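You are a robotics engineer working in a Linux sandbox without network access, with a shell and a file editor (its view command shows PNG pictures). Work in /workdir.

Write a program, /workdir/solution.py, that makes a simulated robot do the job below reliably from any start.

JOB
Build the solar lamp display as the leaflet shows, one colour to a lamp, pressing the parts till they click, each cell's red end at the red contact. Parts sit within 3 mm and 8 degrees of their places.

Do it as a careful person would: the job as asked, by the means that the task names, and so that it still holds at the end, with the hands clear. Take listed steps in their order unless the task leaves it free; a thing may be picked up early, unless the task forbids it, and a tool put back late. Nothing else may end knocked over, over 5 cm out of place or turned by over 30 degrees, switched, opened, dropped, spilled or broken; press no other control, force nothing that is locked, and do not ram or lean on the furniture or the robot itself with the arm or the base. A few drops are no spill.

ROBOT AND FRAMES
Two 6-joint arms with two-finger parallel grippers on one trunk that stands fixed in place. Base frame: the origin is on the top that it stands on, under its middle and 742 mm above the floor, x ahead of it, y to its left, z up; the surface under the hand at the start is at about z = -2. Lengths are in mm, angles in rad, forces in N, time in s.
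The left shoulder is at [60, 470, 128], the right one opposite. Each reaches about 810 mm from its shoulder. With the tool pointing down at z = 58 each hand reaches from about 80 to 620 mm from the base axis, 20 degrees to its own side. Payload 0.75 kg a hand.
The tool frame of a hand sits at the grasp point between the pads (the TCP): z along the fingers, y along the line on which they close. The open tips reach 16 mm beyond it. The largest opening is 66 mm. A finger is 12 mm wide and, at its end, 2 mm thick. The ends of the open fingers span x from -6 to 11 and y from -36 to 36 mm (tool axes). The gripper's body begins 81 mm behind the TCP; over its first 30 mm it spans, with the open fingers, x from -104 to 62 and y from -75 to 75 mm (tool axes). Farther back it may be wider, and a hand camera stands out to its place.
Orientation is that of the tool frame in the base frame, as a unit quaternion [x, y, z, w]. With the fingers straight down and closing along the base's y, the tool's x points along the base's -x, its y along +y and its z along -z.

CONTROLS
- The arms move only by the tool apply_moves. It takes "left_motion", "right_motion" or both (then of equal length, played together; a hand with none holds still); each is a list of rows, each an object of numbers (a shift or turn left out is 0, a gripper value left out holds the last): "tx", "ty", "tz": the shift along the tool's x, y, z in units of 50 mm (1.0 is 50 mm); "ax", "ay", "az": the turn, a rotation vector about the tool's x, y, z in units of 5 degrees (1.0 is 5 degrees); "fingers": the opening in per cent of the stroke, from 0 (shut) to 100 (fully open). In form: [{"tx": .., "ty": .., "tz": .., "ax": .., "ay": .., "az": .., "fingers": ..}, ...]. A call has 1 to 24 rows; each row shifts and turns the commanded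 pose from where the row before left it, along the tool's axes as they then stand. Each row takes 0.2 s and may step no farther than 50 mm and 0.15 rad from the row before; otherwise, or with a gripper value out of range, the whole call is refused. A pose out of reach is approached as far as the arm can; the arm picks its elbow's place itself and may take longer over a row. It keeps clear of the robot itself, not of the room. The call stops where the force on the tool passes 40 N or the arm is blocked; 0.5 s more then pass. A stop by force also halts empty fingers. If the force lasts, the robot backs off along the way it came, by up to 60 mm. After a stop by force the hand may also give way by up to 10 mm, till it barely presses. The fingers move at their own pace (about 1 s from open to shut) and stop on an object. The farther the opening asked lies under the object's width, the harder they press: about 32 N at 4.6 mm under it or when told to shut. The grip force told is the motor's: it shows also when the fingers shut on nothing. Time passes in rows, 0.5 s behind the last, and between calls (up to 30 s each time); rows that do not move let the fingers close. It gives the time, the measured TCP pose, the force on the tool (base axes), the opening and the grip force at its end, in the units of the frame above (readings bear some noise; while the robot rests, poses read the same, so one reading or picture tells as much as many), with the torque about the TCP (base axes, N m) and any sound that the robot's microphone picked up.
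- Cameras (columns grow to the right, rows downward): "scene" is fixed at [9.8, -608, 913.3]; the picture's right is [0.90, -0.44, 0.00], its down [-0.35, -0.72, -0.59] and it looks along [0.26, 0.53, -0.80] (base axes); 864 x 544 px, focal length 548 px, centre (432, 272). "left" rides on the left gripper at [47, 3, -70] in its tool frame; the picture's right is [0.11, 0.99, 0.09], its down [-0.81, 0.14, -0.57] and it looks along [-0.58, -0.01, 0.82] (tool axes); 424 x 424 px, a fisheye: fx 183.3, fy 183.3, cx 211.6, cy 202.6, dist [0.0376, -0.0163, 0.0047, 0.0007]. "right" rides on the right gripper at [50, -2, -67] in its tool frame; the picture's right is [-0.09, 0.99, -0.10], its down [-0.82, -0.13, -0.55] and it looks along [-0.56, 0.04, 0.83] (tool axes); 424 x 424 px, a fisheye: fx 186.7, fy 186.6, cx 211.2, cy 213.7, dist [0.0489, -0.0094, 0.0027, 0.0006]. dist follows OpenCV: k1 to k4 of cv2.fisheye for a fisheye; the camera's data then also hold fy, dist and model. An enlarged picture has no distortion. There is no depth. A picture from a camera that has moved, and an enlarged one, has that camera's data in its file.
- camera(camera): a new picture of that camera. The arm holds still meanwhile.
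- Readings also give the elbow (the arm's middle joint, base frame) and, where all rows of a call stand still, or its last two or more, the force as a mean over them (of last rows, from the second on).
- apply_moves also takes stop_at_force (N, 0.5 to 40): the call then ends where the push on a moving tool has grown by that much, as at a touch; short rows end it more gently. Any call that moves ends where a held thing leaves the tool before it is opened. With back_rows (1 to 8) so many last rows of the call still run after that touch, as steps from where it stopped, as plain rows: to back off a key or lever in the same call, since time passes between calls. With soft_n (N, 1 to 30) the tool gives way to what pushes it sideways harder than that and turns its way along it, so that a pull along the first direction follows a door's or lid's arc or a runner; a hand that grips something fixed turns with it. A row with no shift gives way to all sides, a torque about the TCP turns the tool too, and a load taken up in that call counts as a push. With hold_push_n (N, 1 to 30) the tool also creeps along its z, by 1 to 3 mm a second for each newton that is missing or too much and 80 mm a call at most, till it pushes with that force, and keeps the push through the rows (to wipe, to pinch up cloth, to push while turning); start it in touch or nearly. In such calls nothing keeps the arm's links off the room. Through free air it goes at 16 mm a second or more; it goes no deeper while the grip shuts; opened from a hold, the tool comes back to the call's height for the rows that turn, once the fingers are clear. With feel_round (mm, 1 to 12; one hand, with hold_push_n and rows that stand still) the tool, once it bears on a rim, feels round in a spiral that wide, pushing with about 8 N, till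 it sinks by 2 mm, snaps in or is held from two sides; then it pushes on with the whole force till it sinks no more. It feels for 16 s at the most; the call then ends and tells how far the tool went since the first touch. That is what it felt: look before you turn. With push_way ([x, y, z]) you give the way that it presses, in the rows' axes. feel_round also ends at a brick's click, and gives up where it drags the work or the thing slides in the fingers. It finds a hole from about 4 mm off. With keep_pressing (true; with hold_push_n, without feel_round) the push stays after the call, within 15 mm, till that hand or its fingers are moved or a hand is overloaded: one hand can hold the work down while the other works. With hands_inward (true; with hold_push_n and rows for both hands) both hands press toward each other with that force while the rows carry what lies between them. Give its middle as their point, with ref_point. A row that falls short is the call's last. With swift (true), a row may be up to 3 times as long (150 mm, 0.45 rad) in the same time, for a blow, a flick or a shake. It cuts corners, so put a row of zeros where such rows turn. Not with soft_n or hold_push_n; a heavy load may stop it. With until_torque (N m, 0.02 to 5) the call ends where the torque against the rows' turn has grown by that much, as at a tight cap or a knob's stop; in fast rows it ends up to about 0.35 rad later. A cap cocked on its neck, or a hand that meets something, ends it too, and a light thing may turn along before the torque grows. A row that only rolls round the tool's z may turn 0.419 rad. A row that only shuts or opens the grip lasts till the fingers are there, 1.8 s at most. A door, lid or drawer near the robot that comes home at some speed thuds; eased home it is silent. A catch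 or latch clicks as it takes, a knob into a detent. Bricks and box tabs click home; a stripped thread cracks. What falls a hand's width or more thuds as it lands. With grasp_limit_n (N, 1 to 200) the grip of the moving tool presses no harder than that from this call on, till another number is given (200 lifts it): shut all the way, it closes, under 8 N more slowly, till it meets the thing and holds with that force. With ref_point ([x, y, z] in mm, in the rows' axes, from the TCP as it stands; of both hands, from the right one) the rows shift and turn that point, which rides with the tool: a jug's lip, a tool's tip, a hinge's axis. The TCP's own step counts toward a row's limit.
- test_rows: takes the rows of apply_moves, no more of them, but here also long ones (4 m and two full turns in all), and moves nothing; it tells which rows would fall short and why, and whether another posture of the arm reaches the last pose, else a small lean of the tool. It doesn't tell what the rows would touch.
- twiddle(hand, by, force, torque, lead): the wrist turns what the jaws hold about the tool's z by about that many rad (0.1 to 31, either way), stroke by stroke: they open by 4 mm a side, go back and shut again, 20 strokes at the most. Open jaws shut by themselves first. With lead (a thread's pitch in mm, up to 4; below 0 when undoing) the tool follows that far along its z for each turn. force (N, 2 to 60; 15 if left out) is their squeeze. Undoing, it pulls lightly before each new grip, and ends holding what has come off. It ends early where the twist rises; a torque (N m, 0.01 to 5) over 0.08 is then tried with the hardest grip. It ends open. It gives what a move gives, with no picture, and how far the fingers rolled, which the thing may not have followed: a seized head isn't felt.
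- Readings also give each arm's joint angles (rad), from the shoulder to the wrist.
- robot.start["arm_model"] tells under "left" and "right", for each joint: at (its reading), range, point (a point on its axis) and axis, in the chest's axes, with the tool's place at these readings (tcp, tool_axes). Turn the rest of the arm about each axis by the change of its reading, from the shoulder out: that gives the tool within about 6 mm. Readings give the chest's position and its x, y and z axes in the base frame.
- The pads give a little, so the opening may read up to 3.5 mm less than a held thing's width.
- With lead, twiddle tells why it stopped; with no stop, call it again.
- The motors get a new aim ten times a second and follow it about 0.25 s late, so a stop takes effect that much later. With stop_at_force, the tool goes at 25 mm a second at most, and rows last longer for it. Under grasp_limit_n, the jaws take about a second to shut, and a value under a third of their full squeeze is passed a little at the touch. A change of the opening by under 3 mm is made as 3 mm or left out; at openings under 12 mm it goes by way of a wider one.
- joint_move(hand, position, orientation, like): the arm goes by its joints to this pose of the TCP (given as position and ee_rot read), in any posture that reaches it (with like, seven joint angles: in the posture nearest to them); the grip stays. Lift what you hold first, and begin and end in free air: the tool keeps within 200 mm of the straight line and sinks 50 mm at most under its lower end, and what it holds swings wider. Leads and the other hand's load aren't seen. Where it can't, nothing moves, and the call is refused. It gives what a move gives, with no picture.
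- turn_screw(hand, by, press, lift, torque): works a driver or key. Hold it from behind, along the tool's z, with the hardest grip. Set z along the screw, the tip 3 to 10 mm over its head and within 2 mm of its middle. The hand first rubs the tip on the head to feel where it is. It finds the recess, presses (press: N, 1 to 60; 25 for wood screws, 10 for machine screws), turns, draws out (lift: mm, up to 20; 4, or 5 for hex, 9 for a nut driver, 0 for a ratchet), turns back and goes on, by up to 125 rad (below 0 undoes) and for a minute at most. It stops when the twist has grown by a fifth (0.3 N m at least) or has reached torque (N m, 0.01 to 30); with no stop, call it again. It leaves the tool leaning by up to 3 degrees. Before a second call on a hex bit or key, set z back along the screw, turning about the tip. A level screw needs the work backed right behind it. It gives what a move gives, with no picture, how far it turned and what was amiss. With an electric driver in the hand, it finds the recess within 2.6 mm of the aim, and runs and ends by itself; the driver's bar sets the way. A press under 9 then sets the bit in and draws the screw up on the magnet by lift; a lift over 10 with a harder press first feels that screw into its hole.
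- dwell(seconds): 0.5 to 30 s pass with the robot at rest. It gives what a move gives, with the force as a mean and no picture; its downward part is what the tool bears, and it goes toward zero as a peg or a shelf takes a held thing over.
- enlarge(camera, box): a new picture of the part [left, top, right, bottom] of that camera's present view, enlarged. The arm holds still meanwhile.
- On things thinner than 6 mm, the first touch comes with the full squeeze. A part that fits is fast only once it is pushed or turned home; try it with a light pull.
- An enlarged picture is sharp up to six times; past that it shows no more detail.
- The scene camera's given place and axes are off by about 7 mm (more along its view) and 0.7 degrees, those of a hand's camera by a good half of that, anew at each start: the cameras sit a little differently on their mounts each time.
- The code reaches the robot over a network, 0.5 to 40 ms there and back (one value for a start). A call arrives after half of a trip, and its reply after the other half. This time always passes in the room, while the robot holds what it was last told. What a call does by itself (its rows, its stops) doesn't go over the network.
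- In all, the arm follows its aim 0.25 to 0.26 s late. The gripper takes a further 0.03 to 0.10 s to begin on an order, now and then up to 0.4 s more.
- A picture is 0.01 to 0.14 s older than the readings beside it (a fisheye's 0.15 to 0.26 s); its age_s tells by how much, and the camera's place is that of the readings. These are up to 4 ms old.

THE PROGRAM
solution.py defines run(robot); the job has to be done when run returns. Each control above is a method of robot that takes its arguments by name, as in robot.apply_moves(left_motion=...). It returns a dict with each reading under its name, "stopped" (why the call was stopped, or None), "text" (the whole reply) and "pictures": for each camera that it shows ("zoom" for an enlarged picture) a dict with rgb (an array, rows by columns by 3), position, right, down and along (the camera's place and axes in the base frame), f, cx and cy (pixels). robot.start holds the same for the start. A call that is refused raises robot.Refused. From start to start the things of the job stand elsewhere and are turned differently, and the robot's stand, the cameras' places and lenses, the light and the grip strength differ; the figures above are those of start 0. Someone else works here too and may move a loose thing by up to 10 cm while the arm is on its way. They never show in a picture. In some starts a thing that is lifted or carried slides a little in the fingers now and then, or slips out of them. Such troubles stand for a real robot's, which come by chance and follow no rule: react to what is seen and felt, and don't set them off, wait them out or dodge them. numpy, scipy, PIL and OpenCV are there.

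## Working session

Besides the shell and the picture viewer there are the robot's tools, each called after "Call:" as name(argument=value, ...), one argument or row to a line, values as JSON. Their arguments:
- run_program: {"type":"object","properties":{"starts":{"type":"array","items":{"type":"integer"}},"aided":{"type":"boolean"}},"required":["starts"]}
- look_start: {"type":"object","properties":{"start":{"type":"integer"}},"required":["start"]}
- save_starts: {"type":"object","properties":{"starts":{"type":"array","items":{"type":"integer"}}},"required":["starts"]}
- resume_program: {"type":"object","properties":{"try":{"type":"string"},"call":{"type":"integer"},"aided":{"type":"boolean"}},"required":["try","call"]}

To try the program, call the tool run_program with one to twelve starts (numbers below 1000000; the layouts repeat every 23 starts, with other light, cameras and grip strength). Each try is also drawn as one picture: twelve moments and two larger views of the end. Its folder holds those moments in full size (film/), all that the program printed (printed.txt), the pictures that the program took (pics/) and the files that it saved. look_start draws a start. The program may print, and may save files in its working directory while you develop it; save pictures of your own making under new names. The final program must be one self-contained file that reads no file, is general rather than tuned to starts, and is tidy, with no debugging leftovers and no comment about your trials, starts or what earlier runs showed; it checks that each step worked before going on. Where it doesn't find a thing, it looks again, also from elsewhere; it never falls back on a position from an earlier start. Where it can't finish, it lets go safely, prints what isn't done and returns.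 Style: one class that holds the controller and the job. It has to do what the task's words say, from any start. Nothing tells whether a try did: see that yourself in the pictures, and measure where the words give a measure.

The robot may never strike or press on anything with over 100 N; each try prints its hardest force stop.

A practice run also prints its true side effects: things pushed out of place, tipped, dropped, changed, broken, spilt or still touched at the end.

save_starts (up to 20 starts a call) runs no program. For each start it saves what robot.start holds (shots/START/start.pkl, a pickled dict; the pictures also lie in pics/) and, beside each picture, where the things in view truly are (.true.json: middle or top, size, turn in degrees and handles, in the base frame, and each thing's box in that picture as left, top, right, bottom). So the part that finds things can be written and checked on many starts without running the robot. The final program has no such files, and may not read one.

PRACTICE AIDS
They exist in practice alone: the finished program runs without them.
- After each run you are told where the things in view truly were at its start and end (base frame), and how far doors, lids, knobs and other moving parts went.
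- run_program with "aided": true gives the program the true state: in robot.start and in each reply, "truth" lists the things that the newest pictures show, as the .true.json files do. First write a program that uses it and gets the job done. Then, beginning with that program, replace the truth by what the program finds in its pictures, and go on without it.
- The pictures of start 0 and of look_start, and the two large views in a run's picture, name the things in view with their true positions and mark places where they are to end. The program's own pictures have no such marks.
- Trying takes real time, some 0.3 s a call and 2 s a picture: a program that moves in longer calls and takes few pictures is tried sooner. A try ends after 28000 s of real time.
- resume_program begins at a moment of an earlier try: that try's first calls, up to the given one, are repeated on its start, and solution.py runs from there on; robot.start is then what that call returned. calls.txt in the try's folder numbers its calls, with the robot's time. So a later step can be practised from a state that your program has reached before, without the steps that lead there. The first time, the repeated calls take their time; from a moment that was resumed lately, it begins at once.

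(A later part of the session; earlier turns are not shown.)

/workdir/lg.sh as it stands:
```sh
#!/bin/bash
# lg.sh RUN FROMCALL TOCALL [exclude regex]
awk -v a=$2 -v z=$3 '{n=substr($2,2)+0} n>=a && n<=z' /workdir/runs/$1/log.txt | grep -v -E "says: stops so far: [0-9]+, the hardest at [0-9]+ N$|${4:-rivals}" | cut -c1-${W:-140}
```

Call:
run_program(
  starts=[7,8,9,10,11,26],
  aided=true,
)

```text
start 7: the program ran to its end; ended at 1420 s after 1025 calls; force stops 0; side effects: none; picture: runs/025_start7/film.png
truly, at the start (base frame, mm): lamp display stand middle [310.0, -24.0, 24.0], turned 1.0 degrees; price sign middle [319.0, 179.0, 48.0], turned 1.0 degrees; black lamp spike middle [305.0, 96.0, 5.0], turned -177.0 degrees; black lamp tube middle [364.0, 209.0, 53.0], turned 24.0 degrees; black lamp lens middle [479.0, -328.0, 24.0], turned 123.0 degrees; black lamp head middle [333.0, -542.0, 10.0], turned -149.0 degrees; rechargeable cell middle [236.0, 331.0, 10.0], turned -113.0 degrees; black lamp lid middle [187.0, -201.0, 7.0], turned 11.0 degrees; white lamp spike middle [408.0, 155.0, 5.0], turned 3.0 degrees; white lamp tube middle [110.0, 258.0, 6.0], turned 84.0 degrees; white lamp lens middle [382.0, -307.0, 24.0], turned 57.0 degrees; white lamp head middle [602.0, -321.0, 10.0], turned -157.0 degrees; rechargeable cell middle [168.0, 250.0, 2.0], turned -68.0 degrees; white lamp lid middle [370.0, -227.0, 7.0], turned 116.0 degrees; orange lamp spike middle [443.0, 294.0, 5.0], turned 155.0 degrees; orange lamp tube middle [489.0, 141.0, 6.0], turned 93.0 degrees
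truly, at the end (base frame, mm): lamp display stand middle [310.0, -24.0, 24.0], turned 1.0 degrees; price sign middle [446.0, -23.0, 69.0], turned 1.0 degrees; black lamp tube middle [184.0, -25.0, 110.0], turned 63.0 degrees; black lamp lens middle [184.0, -25.0, 176.0], turned 160.0 degrees; black lamp head middle [184.0, -25.0, 213.0], turned 1.0 degrees; black lamp lid middle [184.0, -25.0, 223.0], turned -179.0 degrees; white lamp spike middle [275.0, -24.0, 44.0], turned -142.0 degrees; white lamp tube middle [275.0, -24.0, 101.0], turned 60.0 degrees; white lamp lens middle [275.0, -24.0, 158.0], turned 75.0 degrees; white lamp head middle [275.0, -24.0, 195.0], turned 1.0 degrees; white lamp lid middle [275.0, -24.0, 205.0], turned 1.0 degrees; orange lamp spike middle [366.0, -23.0, 44.0], turned 47.0 degrees; orange lamp tube middle [366.0, -23.0, 92.0], turned 151.0 degrees; orange lamp lens middle [366.0, -23.0, 140.0], turned -35.0 degrees; orange lamp head middle [366.0, -23.0, 177.0], turned 0.0 degrees; orange lamp lid middle [366.0, -23.0, 187.0], turned 0.0 degrees
The display is built.

start 8: the program ran to its end; ended at 1464 s after 1024 calls; force stops 0; side effects: none; picture: runs/025_start8/film.png
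truly, at the start (base frame, mm): lamp display stand middle [268.0, 137.0, 21.0], turned -13.0 degrees; price sign middle [420.0, 333.0, 46.0], turned -5.0 degrees; black lamp tube middle [466.0, 362.0, 51.0], turned -157.0 degrees; black lamp lens middle [415.0, -218.0, 21.0], turned -34.0 degrees; black lamp head middle [508.0, -134.0, 5.0], turned -122.0 degrees; rechargeable cell middle [262.0, 533.0, -3.0], turned -89.0 degrees; black lamp lid middle [264.0, -475.0, 2.0], turned 110.0 degrees; white lamp spike middle [302.0, 470.0, 4.0], turned -134.0 degrees; white lamp tube middle [635.0, 414.0, 2.0], turned 51.0 degrees; white lamp lens middle [86.0, -87.0, 21.0], turned -160.0 degrees; white lamp head middle [487.0, 37.0, 5.0], turned -30.0 degrees; rechargeable cell middle [188.0, 273.0, -3.0], turned 42.0 degrees; white lamp lid middle [564.0, -194.0, 2.0], turned 142.0 degrees; orange lamp spike middle [480.0, 597.0, 0.0], turned 67.0 degrees; orange lamp tube middle [251.0, 286.0, 2.0], turned -77.0 degrees; orange lamp lens middle [490.0, -314.0, 21.0], turned 67.0 degrees
truly, at the end (base frame, mm): lamp display stand middle [268.0, 137.0, 21.0], turned -13.0 degrees; price sign middle [420.0, 283.0, 1.0], turned -109.0 degrees; black lamp tube middle [141.0, 168.0, 110.0], turned -31.0 degrees; black lamp lens middle [141.0, 168.0, 179.0], turned -30.0 degrees; black lamp head middle [141.0, 168.0, 217.0], turned -13.0 degrees; rechargeable cell middle [325.0, 124.0, 190.0], turned -14.0 degrees; black lamp lid middle [141.0, 168.0, 228.0], turned -13.0 degrees; white lamp tube middle [233.0, 146.0, 101.0], turned 81.0 degrees; white lamp lens middle [233.0, 146.0, 160.0], turned -149.0 degrees; white lamp head middle [233.0, 146.0, 198.0], turned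 -13.0 degrees; rechargeable cell middle [141.0, 168.0, 228.0], turned -14.0 degrees; white lamp lid middle [233.0, 146.0, 209.0], turned 167.0 degrees; orange lamp tube middle [325.0, 124.0, 91.0], turned 46.0 degrees; orange lamp lens middle [325.0, 124.0, 141.0], turned 29.0 degrees; orange lamp head middle [325.0, 124.0, 180.0], turned -13.0 degrees; rechargeable cell middle [233.0, 146.0, 210.0], turned -14.0 degrees
Trying again: the fingers did not get round the white tube.
Trying again: the fingers did not get round the black tube.
Trying again: the black tube is not where it was.
Stopping: no hand can take the price sign.
Not done: price sign.

start 9: the program ran to its end; ended at 1252 s after 909 calls; force stops 0; side effects: none; picture: runs/025_start9/film.png
truly, at the start (base frame, mm): lamp display stand middle [321.0, -6.0, 28.0], turned -96.0 degrees; price sign middle [428.0, 227.0, 51.0], turned -2.0 degrees; black lamp spike middle [370.0, 472.0, 9.0], turned 100.0 degrees; black lamp tube middle [465.0, 302.0, 56.0], turned 91.0 degrees; black lamp lens middle [103.0, -319.0, 28.0], turned 37.0 degrees; black lamp head middle [477.0, -341.0, 14.0], turned 155.0 degrees; rechargeable cell middle [322.0, 469.0, 7.0], turned 164.0 degrees; black lamp lid middle [257.0, -556.0, 11.0], turned -133.0 degrees; white lamp spike middle [195.0, 149.0, 9.0], turned 177.0 degrees; white lamp tube middle [105.0, 184.0, 11.0], turned 62.0 degrees; white lamp lens middle [474.0, -99.0, 28.0], turned -165.0 degrees; white lamp head middle [152.0, -183.0, 14.0], turned -120.0 degrees; rechargeable cell middle [274.0, 323.0, 7.0], turned 101.0 degrees; white lamp lid middle [407.0, -486.0, 11.0], turned -92.0 degrees; orange lamp spike middle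 [207.0, 368.0, 9.0], turned 121.0 degrees; orange lamp tube middle [407.0, 450.0, 11.0], turned 4.0 degrees
truly, at the end (base frame, mm): lamp display stand middle [321.0, -6.0, 28.0], turned -96.0 degrees; price sign middle [308.0, -136.0, 70.0], turned -96.0 degrees; black lamp tube middle [334.0, 114.0, 110.0], turned 64.0 degrees; black lamp lens middle [334.0, 114.0, 173.0], turned 127.0 degrees; black lamp head middle [334.0, 114.0, 208.0], turned -96.0 degrees; rechargeable cell middle [325.0, 27.0, 202.0], turned -96.0 degrees; black lamp lid middle [334.0, 114.0, 218.0], turned 85.0 degrees; white lamp lens middle [325.0, 27.0, 156.0], turned -111.0 degrees; white lamp head middle [325.0, 27.0, 191.0], turned -95.0 degrees; white lamp lid middle [325.0, 27.0, 201.0], turned 84.0 degrees; orange lamp spike middle [316.0, -59.0, 46.0], turned 176.0 degrees; orange lamp tube middle [316.0, -59.0, 93.0], turned -170.0 degrees; orange lamp lens middle [316.0, -59.0, 138.0], turned -63.0 degrees; orange lamp head middle [316.0, -59.0, 174.0], turned -96.0 degrees; rechargeable cell middle [334.0, 114.0, 219.0], turned -96.0 degrees; orange lamp lid middle [316.0, -59.0, 183.0], turned -96.0 degrees
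Trying again: the black lens is not where it was.
The display is built.

start 10: the program ran to its end; ended at 1379 s after 972 calls; force stops 0; side effects: none; picture: runs/025_start10/film.png
truly, at the start (base frame, mm): lamp display stand middle [318.0, 67.0, 25.0], turned -89.0 degrees; price sign middle [382.0, 333.0, 47.0], turned -4.0 degrees; black lamp spike middle [295.0, 582.0, 7.0], turned -24.0 degrees; black lamp tube middle [423.0, 385.0, 52.0], turned -94.0 degrees; black lamp lens middle [599.0, -229.0, 25.0], turned -8.0 degrees; black lamp head middle [322.0, -415.0, 12.0], turned -143.0 degrees; rechargeable cell middle [373.0, 597.0, 5.0], turned -61.0 degrees; black lamp lid middle [277.0, -227.0, 9.0], turned -135.0 degrees; white lamp spike middle [483.0, 411.0, 9.0], turned 80.0 degrees; white lamp tube middle [563.0, 245.0, 8.0], turned -101.0 degrees; white lamp lens middle [481.0, -403.0, 25.0], turned 142.0 degrees; white lamp head middle [435.0, 139.0, 12.0], turned 80.0 degrees; rechargeable cell middle [410.0, 440.0, 12.0], turned 58.0 degrees; white lamp lid middle [97.0, -256.0, 9.0], turned 177.0 degrees; orange lamp spike middle [477.0, 264.0, 7.0], turned -35.0 degrees; orange lamp tube middle [201.0, 223.0, 8.0], turned 75.0 degrees
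truly, at the end (base frame, mm): lamp display stand middle [318.0, 67.0, 25.0], turned -89.0 degrees; price sign middle [320.0, -58.0, 66.0], turned -89.0 degrees; black lamp spike middle [316.0, 182.0, 43.0], turned -116.0 degrees; black lamp tube middle [316.0, 182.0, 104.0], turned -119.0 degrees; black lamp lens middle [316.0, 182.0, 164.0], turned 70.0 degrees; black lamp head middle [316.0, 182.0, 198.0], turned -89.0 degrees; black lamp lid middle [316.0, 182.0, 208.0], turned -89.0 degrees; white lamp spike middle [317.0, 99.0, 43.0], turned 0.0 degrees; white lamp tube middle [317.0, 99.0, 96.0], turned -155.0 degrees; white lamp lens middle [317.0, 99.0, 148.0], turned -84.0 degrees; white lamp head middle [317.0, 99.0, 181.0], turned -89.0 degrees; rechargeable cell middle [316.0, 182.0, 207.0], turned -89.0 degrees; white lamp lid middle [317.0, 99.0, 191.0], turned -89.0 degrees; orange lamp spike middle [319.0, 16.0, 43.0], turned 171.0 degrees; orange lamp tube middle [319.0, 16.0, 87.0], turned 44.0 degrees; orange lamp lens middle [319.0, 16.0, 131.0], turned -48.0 degrees
The display is built.

start 11: the program ran to its end; ended at 1347 s after 949 calls; force stops 0; side effects: none; picture: runs/025_start11/film.png
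truly, at the start (base frame, mm): lamp display stand middle [305.0, -135.0, 22.0], turned -90.0 degrees; price sign middle [388.0, 137.0, 46.0], turned -6.0 degrees; black lamp spike middle [593.0, 118.0, 3.0], turned -177.0 degrees; black lamp tube middle [434.0, 187.0, 51.0], turned 0.0 degrees; black lamp lens middle [139.0, -618.0, 22.0], turned 154.0 degrees; black lamp head middle [280.0, -538.0, 8.0], turned 146.0 degrees; rechargeable cell middle [344.0, 380.0, 0.0], turned 116.0 degrees; black lamp lid middle [419.0, -177.0, 5.0], turned -175.0 degrees; white lamp spike middle [451.0, 402.0, 3.0], turned 114.0 degrees; white lamp tube middle [551.0, 192.0, 4.0], turned -24.0 degrees; white lamp lens middle [464.0, -595.0, 22.0], turned 81.0 degrees; white lamp head middle [206.0, -58.0, 8.0], turned 87.0 degrees; rechargeable cell middle [151.0, 329.0, 0.0], turned -166.0 degrees; white lamp lid middle [471.0, -263.0, 5.0], turned 38.0 degrees; orange lamp spike middle [535.0, 278.0, 3.0], turned 136.0 degrees; orange lamp tube middle [531.0, -122.0, 4.0], turned 8.0 degrees
truly, at the end (base frame, mm): lamp display stand middle [305.0, -135.0, 22.0], turned -90.0 degrees; price sign middle [304.0, -268.0, 65.0], turned -90.0 degrees; black lamp tube middle [306.0, -11.0, 106.0], turned -14.0 degrees; black lamp lens middle [306.0, -11.0, 171.0], turned -162.0 degrees; black lamp head middle [306.0, -11.0, 207.0], turned -89.0 degrees; rechargeable cell middle [306.0, -11.0, 216.0], turned -91.0 degrees; black lamp lid middle [306.0, -11.0, 217.0], turned 97.0 degrees; white lamp tube middle [305.0, -100.0, 97.0], turned -15.0 degrees; white lamp lens middle [305.0, -100.0, 153.0], turned -171.0 degrees; white lamp head middle [305.0, -100.0, 189.0],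 turned -91.0 degrees; rechargeable cell middle [305.0, -100.0, 199.0], turned -90.0 degrees; white lamp lid middle [305.0, -100.0, 199.0], turned -90.0 degrees; orange lamp spike middle [305.0, -189.0, 41.0], turned 144.0 degrees; orange lamp tube middle [305.0, -189.0, 88.0], turned 169.0 degrees; orange lamp lens middle [305.0, -189.0, 135.0], turned -92.0 degrees; orange lamp head middle [305.0, -189.0, 171.0], turned -90.0 degrees
The display is built.

start 26: the program ran to its end; ended at 1362 s after 978 calls; force stops 0; side effects: none; picture: runs/025_start26/film.png
truly, at the start (base frame, mm): lamp display stand middle [315.0, -35.0, 21.0], turned -27.0 degrees; price sign middle [393.0, 154.0, 44.0], turned 4.0 degrees; black lamp spike middle [222.0, 291.0, 2.0], turned 83.0 degrees; black lamp tube middle [431.0, 210.0, 48.0], turned -44.0 degrees; black lamp lens middle [391.0, -277.0, 21.0], turned -154.0 degrees; black lamp head middle [451.0, -344.0, 7.0], turned 149.0 degrees; rechargeable cell middle [250.0, 356.0, -1.0], turned -92.0 degrees; black lamp lid middle [247.0, -539.0, 4.0], turned 73.0 degrees; white lamp spike middle [519.0, 136.0, 2.0], turned 111.0 degrees; white lamp tube middle [536.0, 251.0, 3.0], turned 21.0 degrees; white lamp lens middle [214.0, -330.0, 21.0], turned -16.0 degrees; white lamp head middle [177.0, -636.0, 7.0], turned 99.0 degrees; rechargeable cell middle [313.0, 291.0, 7.0], turned 146.0 degrees; white lamp lid middle [138.0, -354.0, 4.0], turned 94.0 degrees; orange lamp spike middle [181.0, 136.0, 2.0], turned -156.0 degrees; orange lamp tube middle [230.0, 197.0, 3.0], turned 85.0 degrees
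truly, at the end (base frame, mm): lamp display stand middle [315.0, -35.0, 21.0], turned -27.0 degrees; price sign middle [431.0, -93.0, 63.0], turned -27.0 degrees; black lamp tube middle [208.0, 19.0, 103.0], turned -45.0 degrees; black lamp lens middle [208.0, 19.0, 165.0], turned -102.0 degrees; black lamp head middle [208.0, 19.0, 200.0], turned -26.0 degrees; rechargeable cell middle [285.0, -20.0, 193.0], turned -27.0 degrees; black lamp lid middle [208.0, 19.0, 210.0], turned -26.0 degrees; white lamp tube middle [285.0, -20.0, 94.0], turned 35.0 degrees; white lamp lens middle [285.0, -20.0, 148.0], turned -41.0 degrees; white lamp head middle [285.0, -20.0, 183.0], turned -27.0 degrees; rechargeable cell middle [208.0, 19.0, 209.0], turned -27.0 degrees; white lamp lid middle [285.0, -20.0, 193.0], turned 153.0 degrees; orange lamp spike middle [362.0, -59.0, 39.0], turned 44.0 degrees; orange lamp tube middle [362.0, -59.0, 85.0], turned 178.0 degrees; orange lamp lens middle [362.0, -59.0, 131.0], turned -37.0 degrees; orange lamp head middle [362.0, -59.0, 166.0], turned -28.0 degrees
Trying again: the price sign did not go into its seat.
The display is built.
```

```bash
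cd /workdir && python sm.py 025 | sed -E 's/#[0-9]+ [a-z]+ c[0-2]\.[0-9] [lr]-?[0-9]+ p[0-9]+ a0\.[5-9][0-9]?; ?//g' | cut -c1-400; ./lg.sh 025_start8 300 450 | cut -c1-150 | awk '/white tube cost/{f=1} f' | head -60
```

```text
== 025_start10 1379.0 #972 real 919 cpu 100
surveyed 309.4 #182
 #333 wtube c1.5 l-75 
  #346 MOVED white tube [563.0, 245.0, 8.0] [561.0, 246.0, 9.0] 90
 p18 a0.69; #596 bhead c5.0 r-25 RELAY #621 bhead c0.0 l-25 
  #636 MOVED black head [161.0, -79.0, 12.0] [161.0, -81.0, 12.0] 0
 p18 a0.67; #731 bcell c10.7 l0 RELAY #908 psign c5.3 l55 RELAY p12! a0.78;
== 025_start11 1347.4 #949 real 932 cpu 98
surveyed 262.4 #158
 #158 ospike c3.9 l-75 p24 a0.75; #202 wspike c0.0 l-55 
  #214 MOVED white spike [451.0, 402.0, 3.0] [449.0, 401.0, 3.0] 83
 p18 a0.84; #239 bspike c9.6 l-105 RELAY 
  #251 MOVED black spike [593.0, 118.0, 3.0] [595.0, 120.0, 3.0] 84
 #299 otube c4.9 r-95 p12 a0.74; #711 bcell c1.5 l100 
  #747 MOVED black head [306.0, -11.0, 207.0] [304.0, -10.0, 207.0] 1
 p12! PUSH 
  #748 MOVED black head [304.0, -10.0, 207.0] [306.0, -11.0, 207.0] 1
  #750 says: left hand out of reach, approached as far as the arm can: row 7 (row 7: joint 6 at its end (1 is at the shoulder); shor
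  #750 STOPPED left None
 p6 a0.72; 
  1224.3 #879   TRUE black lid [-0.7  1.   1.5] -173 1
 #879 psign c5.0 l55 RELAY p12! a0.81;
== 025_start26 1362.4 #978 real 962 cpu 96
surveyed 256.4 #148
 #191 wspike c7.6 l-85 RELAY #295 otube c0.3 l-55 
  #307 MOVED orange tube [230.0, 197.0, 3.0] [228.0, 197.0, 3.0] 90
 p12 a0.64; #643 ocell c1.9 l110 p12! PUSH p6 a0.65; #734 bcell c5.2 l70 
  #768 MOVED black lens [208.0, 19.0, 165.0] [208.0, 21.0, 165.0] 1
  #768 MOVED black head [208.0, 19.0, 200.0] [208.0, 22.0, 200.0] 1
 p12! PUSH 
  #769 MOVED black lens [208.0, 21.0, 165.0] [208.0, 19.0, 165.0] 0
  #769 MOVED black head [208.0, 22.0, 200.0] [208.0, 19.0, 200.0] 0
  #773 says: left hand out of reach, approached as far as the arm can: row 9 (row 9: joint 6 at its end (1 is at the shoulder); shor
  #773 STOPPED left None
 p12 a0.73; #900 psign c6.4 l55 RELAY 
  #950 TROUBLE the price sign did not go into its seat
 p12! a0.89;
== 025_start7 1420.4 #1025 real 963 cpu 108
surveyed 366.1 #215
 #257 wspike c8.6 l-95 RELAY 
  1056.2 #759   TRUE orange cell [ 0.5 -1.   2.4] 0 13
 #759 wcell c3.8 l130 p12! PUSH p24 a0.78; #808 bcell c6.2 l-60 
  #842 MOVED black lens [184.0, -25.0, 176.0] [184.0, -23.0, 176.0] 1
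  #842 MOVED black head [184.0, -25.0, 213.0] [184.0, -23.0, 213.0] 1
 p12! PUSH 
  #843 MOVED black lens [184.0, -23.0, 176.0] [184.0, -25.0, 176.0] 0
  #843 MOVED black head [184.0, -23.0, 213.0] [184.0, -25.0, 213.0] 0
 p12 a0.77; #972 psign c7.1 l-55 p12! a0.75;
== 025_start8 1463.7 #1024 real 952 cpu 108
surveyed 421.3 #243
 #283 wspike c7.0 l-85 RELAY #306 wspike c0.0 l-55 
  #317 MOVED white spike [195.0, -6.0, 0.0] [195.0, -8.0, 0.0] 83
 p18 a0.9; #416 wtube c3.6 l-85 
  #435 TROUBLE the fingers did not get round the white tube
 #435 wtube c5.2 l-95 p12 a0.76; #475 btube c0.0 l-45 
  #486 MOVED price sign [420.0, 333.0, 46.0] [402.0, 313.0, 24.0] 63
  #486 MOVED black tube [466.0, 362.0, 51.0] [459.0, 352.0, 37.0] 56
  #487 MOVED price sign [402.0, 313.0, 24.0] [420.0, 283.0, 1.0] 90
  #487 MOVED black tube [459.0, 352.0, 37.0] [528.0, 329.0, 2.0] 90
  #488 TROUBLE the fingers did not get round the black tube
 #488 btube c0.0 l-45 
  #494 TROUBLE the black tube is not where it was
 #506 btube c5.5 l-85 p12 a0.9; #846 bcell c0.3 l-80 p12! PUSH p6 a0.77; #966 blid c1.2 r-45 
  #984 MOVED orange lens [324.0, 128.0, 176.0] [325.0, 124.0, 141.0] 0
 p18 a0.64; #1023 psign cinf  
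  #1023 STOPPING Traceback (most recent call last):

== 025_start9 1252.2 #909 real 876 cpu 90
surveyed 238.8 #142
 #214 bspike c4.0 l-55 p18 a0.73; #253 otube c7.9 l-75 p12 a0.68; #331 btube c0.0 l-55 
  #345 MOVED black tube [465.0, 302.0, 56.0] [467.0, 302.0, 56.0] 0
 p12 a0.71; #447 blens c0.6 r-35 
  #450 MOVED black lens [103.0, -319.0, 28.0] [100.0, -317.0, 28.0] 0
  #451 MOVED black lens [100.0, -317.0, 28.0] [62.0, -273.0, 28.0] 0
  #453 TROUBLE the black lens is not where it was
 #613 ocell c1.3 l110 p12! PUSH p6 a0.71; 
   940.0 #693   TRUE white cell [0.5 0.5 2.5] 0 1
 #808 blid c0.7 r-45 
  #838 MOVED black head [334.0, 114.0, 209.0] [333.0, 112.0, 208.0] 0
  #840 MOVED black head [333.0, 112.0, 208.0] [334.0, 114.0, 208.0] 0
 p18 a0.5; #845 psign c5.1 l65 RELAY p12! a0.82;
 644.8 #416 white tube cost 3.6 left lean -85 open 39 
 656.1 #421   see 0.91 0.9 [633.5 424.8   2.4] [-0.1  2.1 -0.1] [-0.4  0.3 -0.4]
 670.9 #432   see 0.88 0.88 [633.4 424.8   2.3] [-0.2 -0.  -0.1] [ 0. -0.  0.]
 672.6 #433   down [ 2.1 -1.2  4.7]
 675.6 #435 TROUBLE the fingers did not get round the white tube
 675.6 #435 white tube cost 5.2 left lean -95 open 39 
 682.9 #439   see 0.86 0.86 [633.  424.7   2.3] [-0.3 -0.2 -0. ] [ 0.  -0.   0.1]
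 696.1 #449   see 0.83 0.83 [633.  424.7   2.1] [-0.   0.  -0.4] [ 0.2 -0.2 -0. ]
 697.8 #450   down [ 1.3 -0.4  1.1]
```

```bash
cd /workdir && ls && wc -l src/*.py tail.py && cat mk.sh lg.sh
```

```text
__pycache__
a1.py
a2.py
a3.py
a4.py
a5.py
a6.py
c1.py
cal.pkl
dev.py
e1.py
e2.py
e3.py
e4.py
e5.py
ed.py
f1.py
fake.py
geo.py
i1.py
i2.py
ko.py
lg.sh
lib0.py
mk.sh
mont.py
near.py
pics
rect.py
res.py
runs
shots
show.py
sm.py
solution.py
src
st.py
start0
tail.py
tune.py
v
vw.py
x1.py
x2.py
x3.py
x4.py
x5.py
x6.py
    80 src/10_geometry.py
   148 src/20_shapes.py
   134 src/30_catalogue.py
   180 src/35_arm.py
   213 src/40_vision.py
    68 src/45_colours.py
    33 src/47_parts.py
   196 src/60_motion.py
    69 src/62_looking.py
   123 src/64_survey.py
   117 src/66_search.py
   465 src/70_handling.py
    58 tail.py
  1884 total
#!/bin/bash
# mk.sh [experiment.py]  -> development solution.py
cd /workdir; cat src/*.py $1 tail.py > solution.py; python -m py_compile solution.py
#!/bin/bash
# lg.sh RUN FROMCALL TOCALL [exclude regex]
awk -v a=$2 -v z=$3 '{n=substr($2,2)+0} n>=a && n<=z' /workdir/runs/$1/log.txt | grep -v -E "says: stops so far: [0-9]+, the hardest at [0-9]+ N$|${4:-rivals}" | cut -c1-${W:-140}
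```

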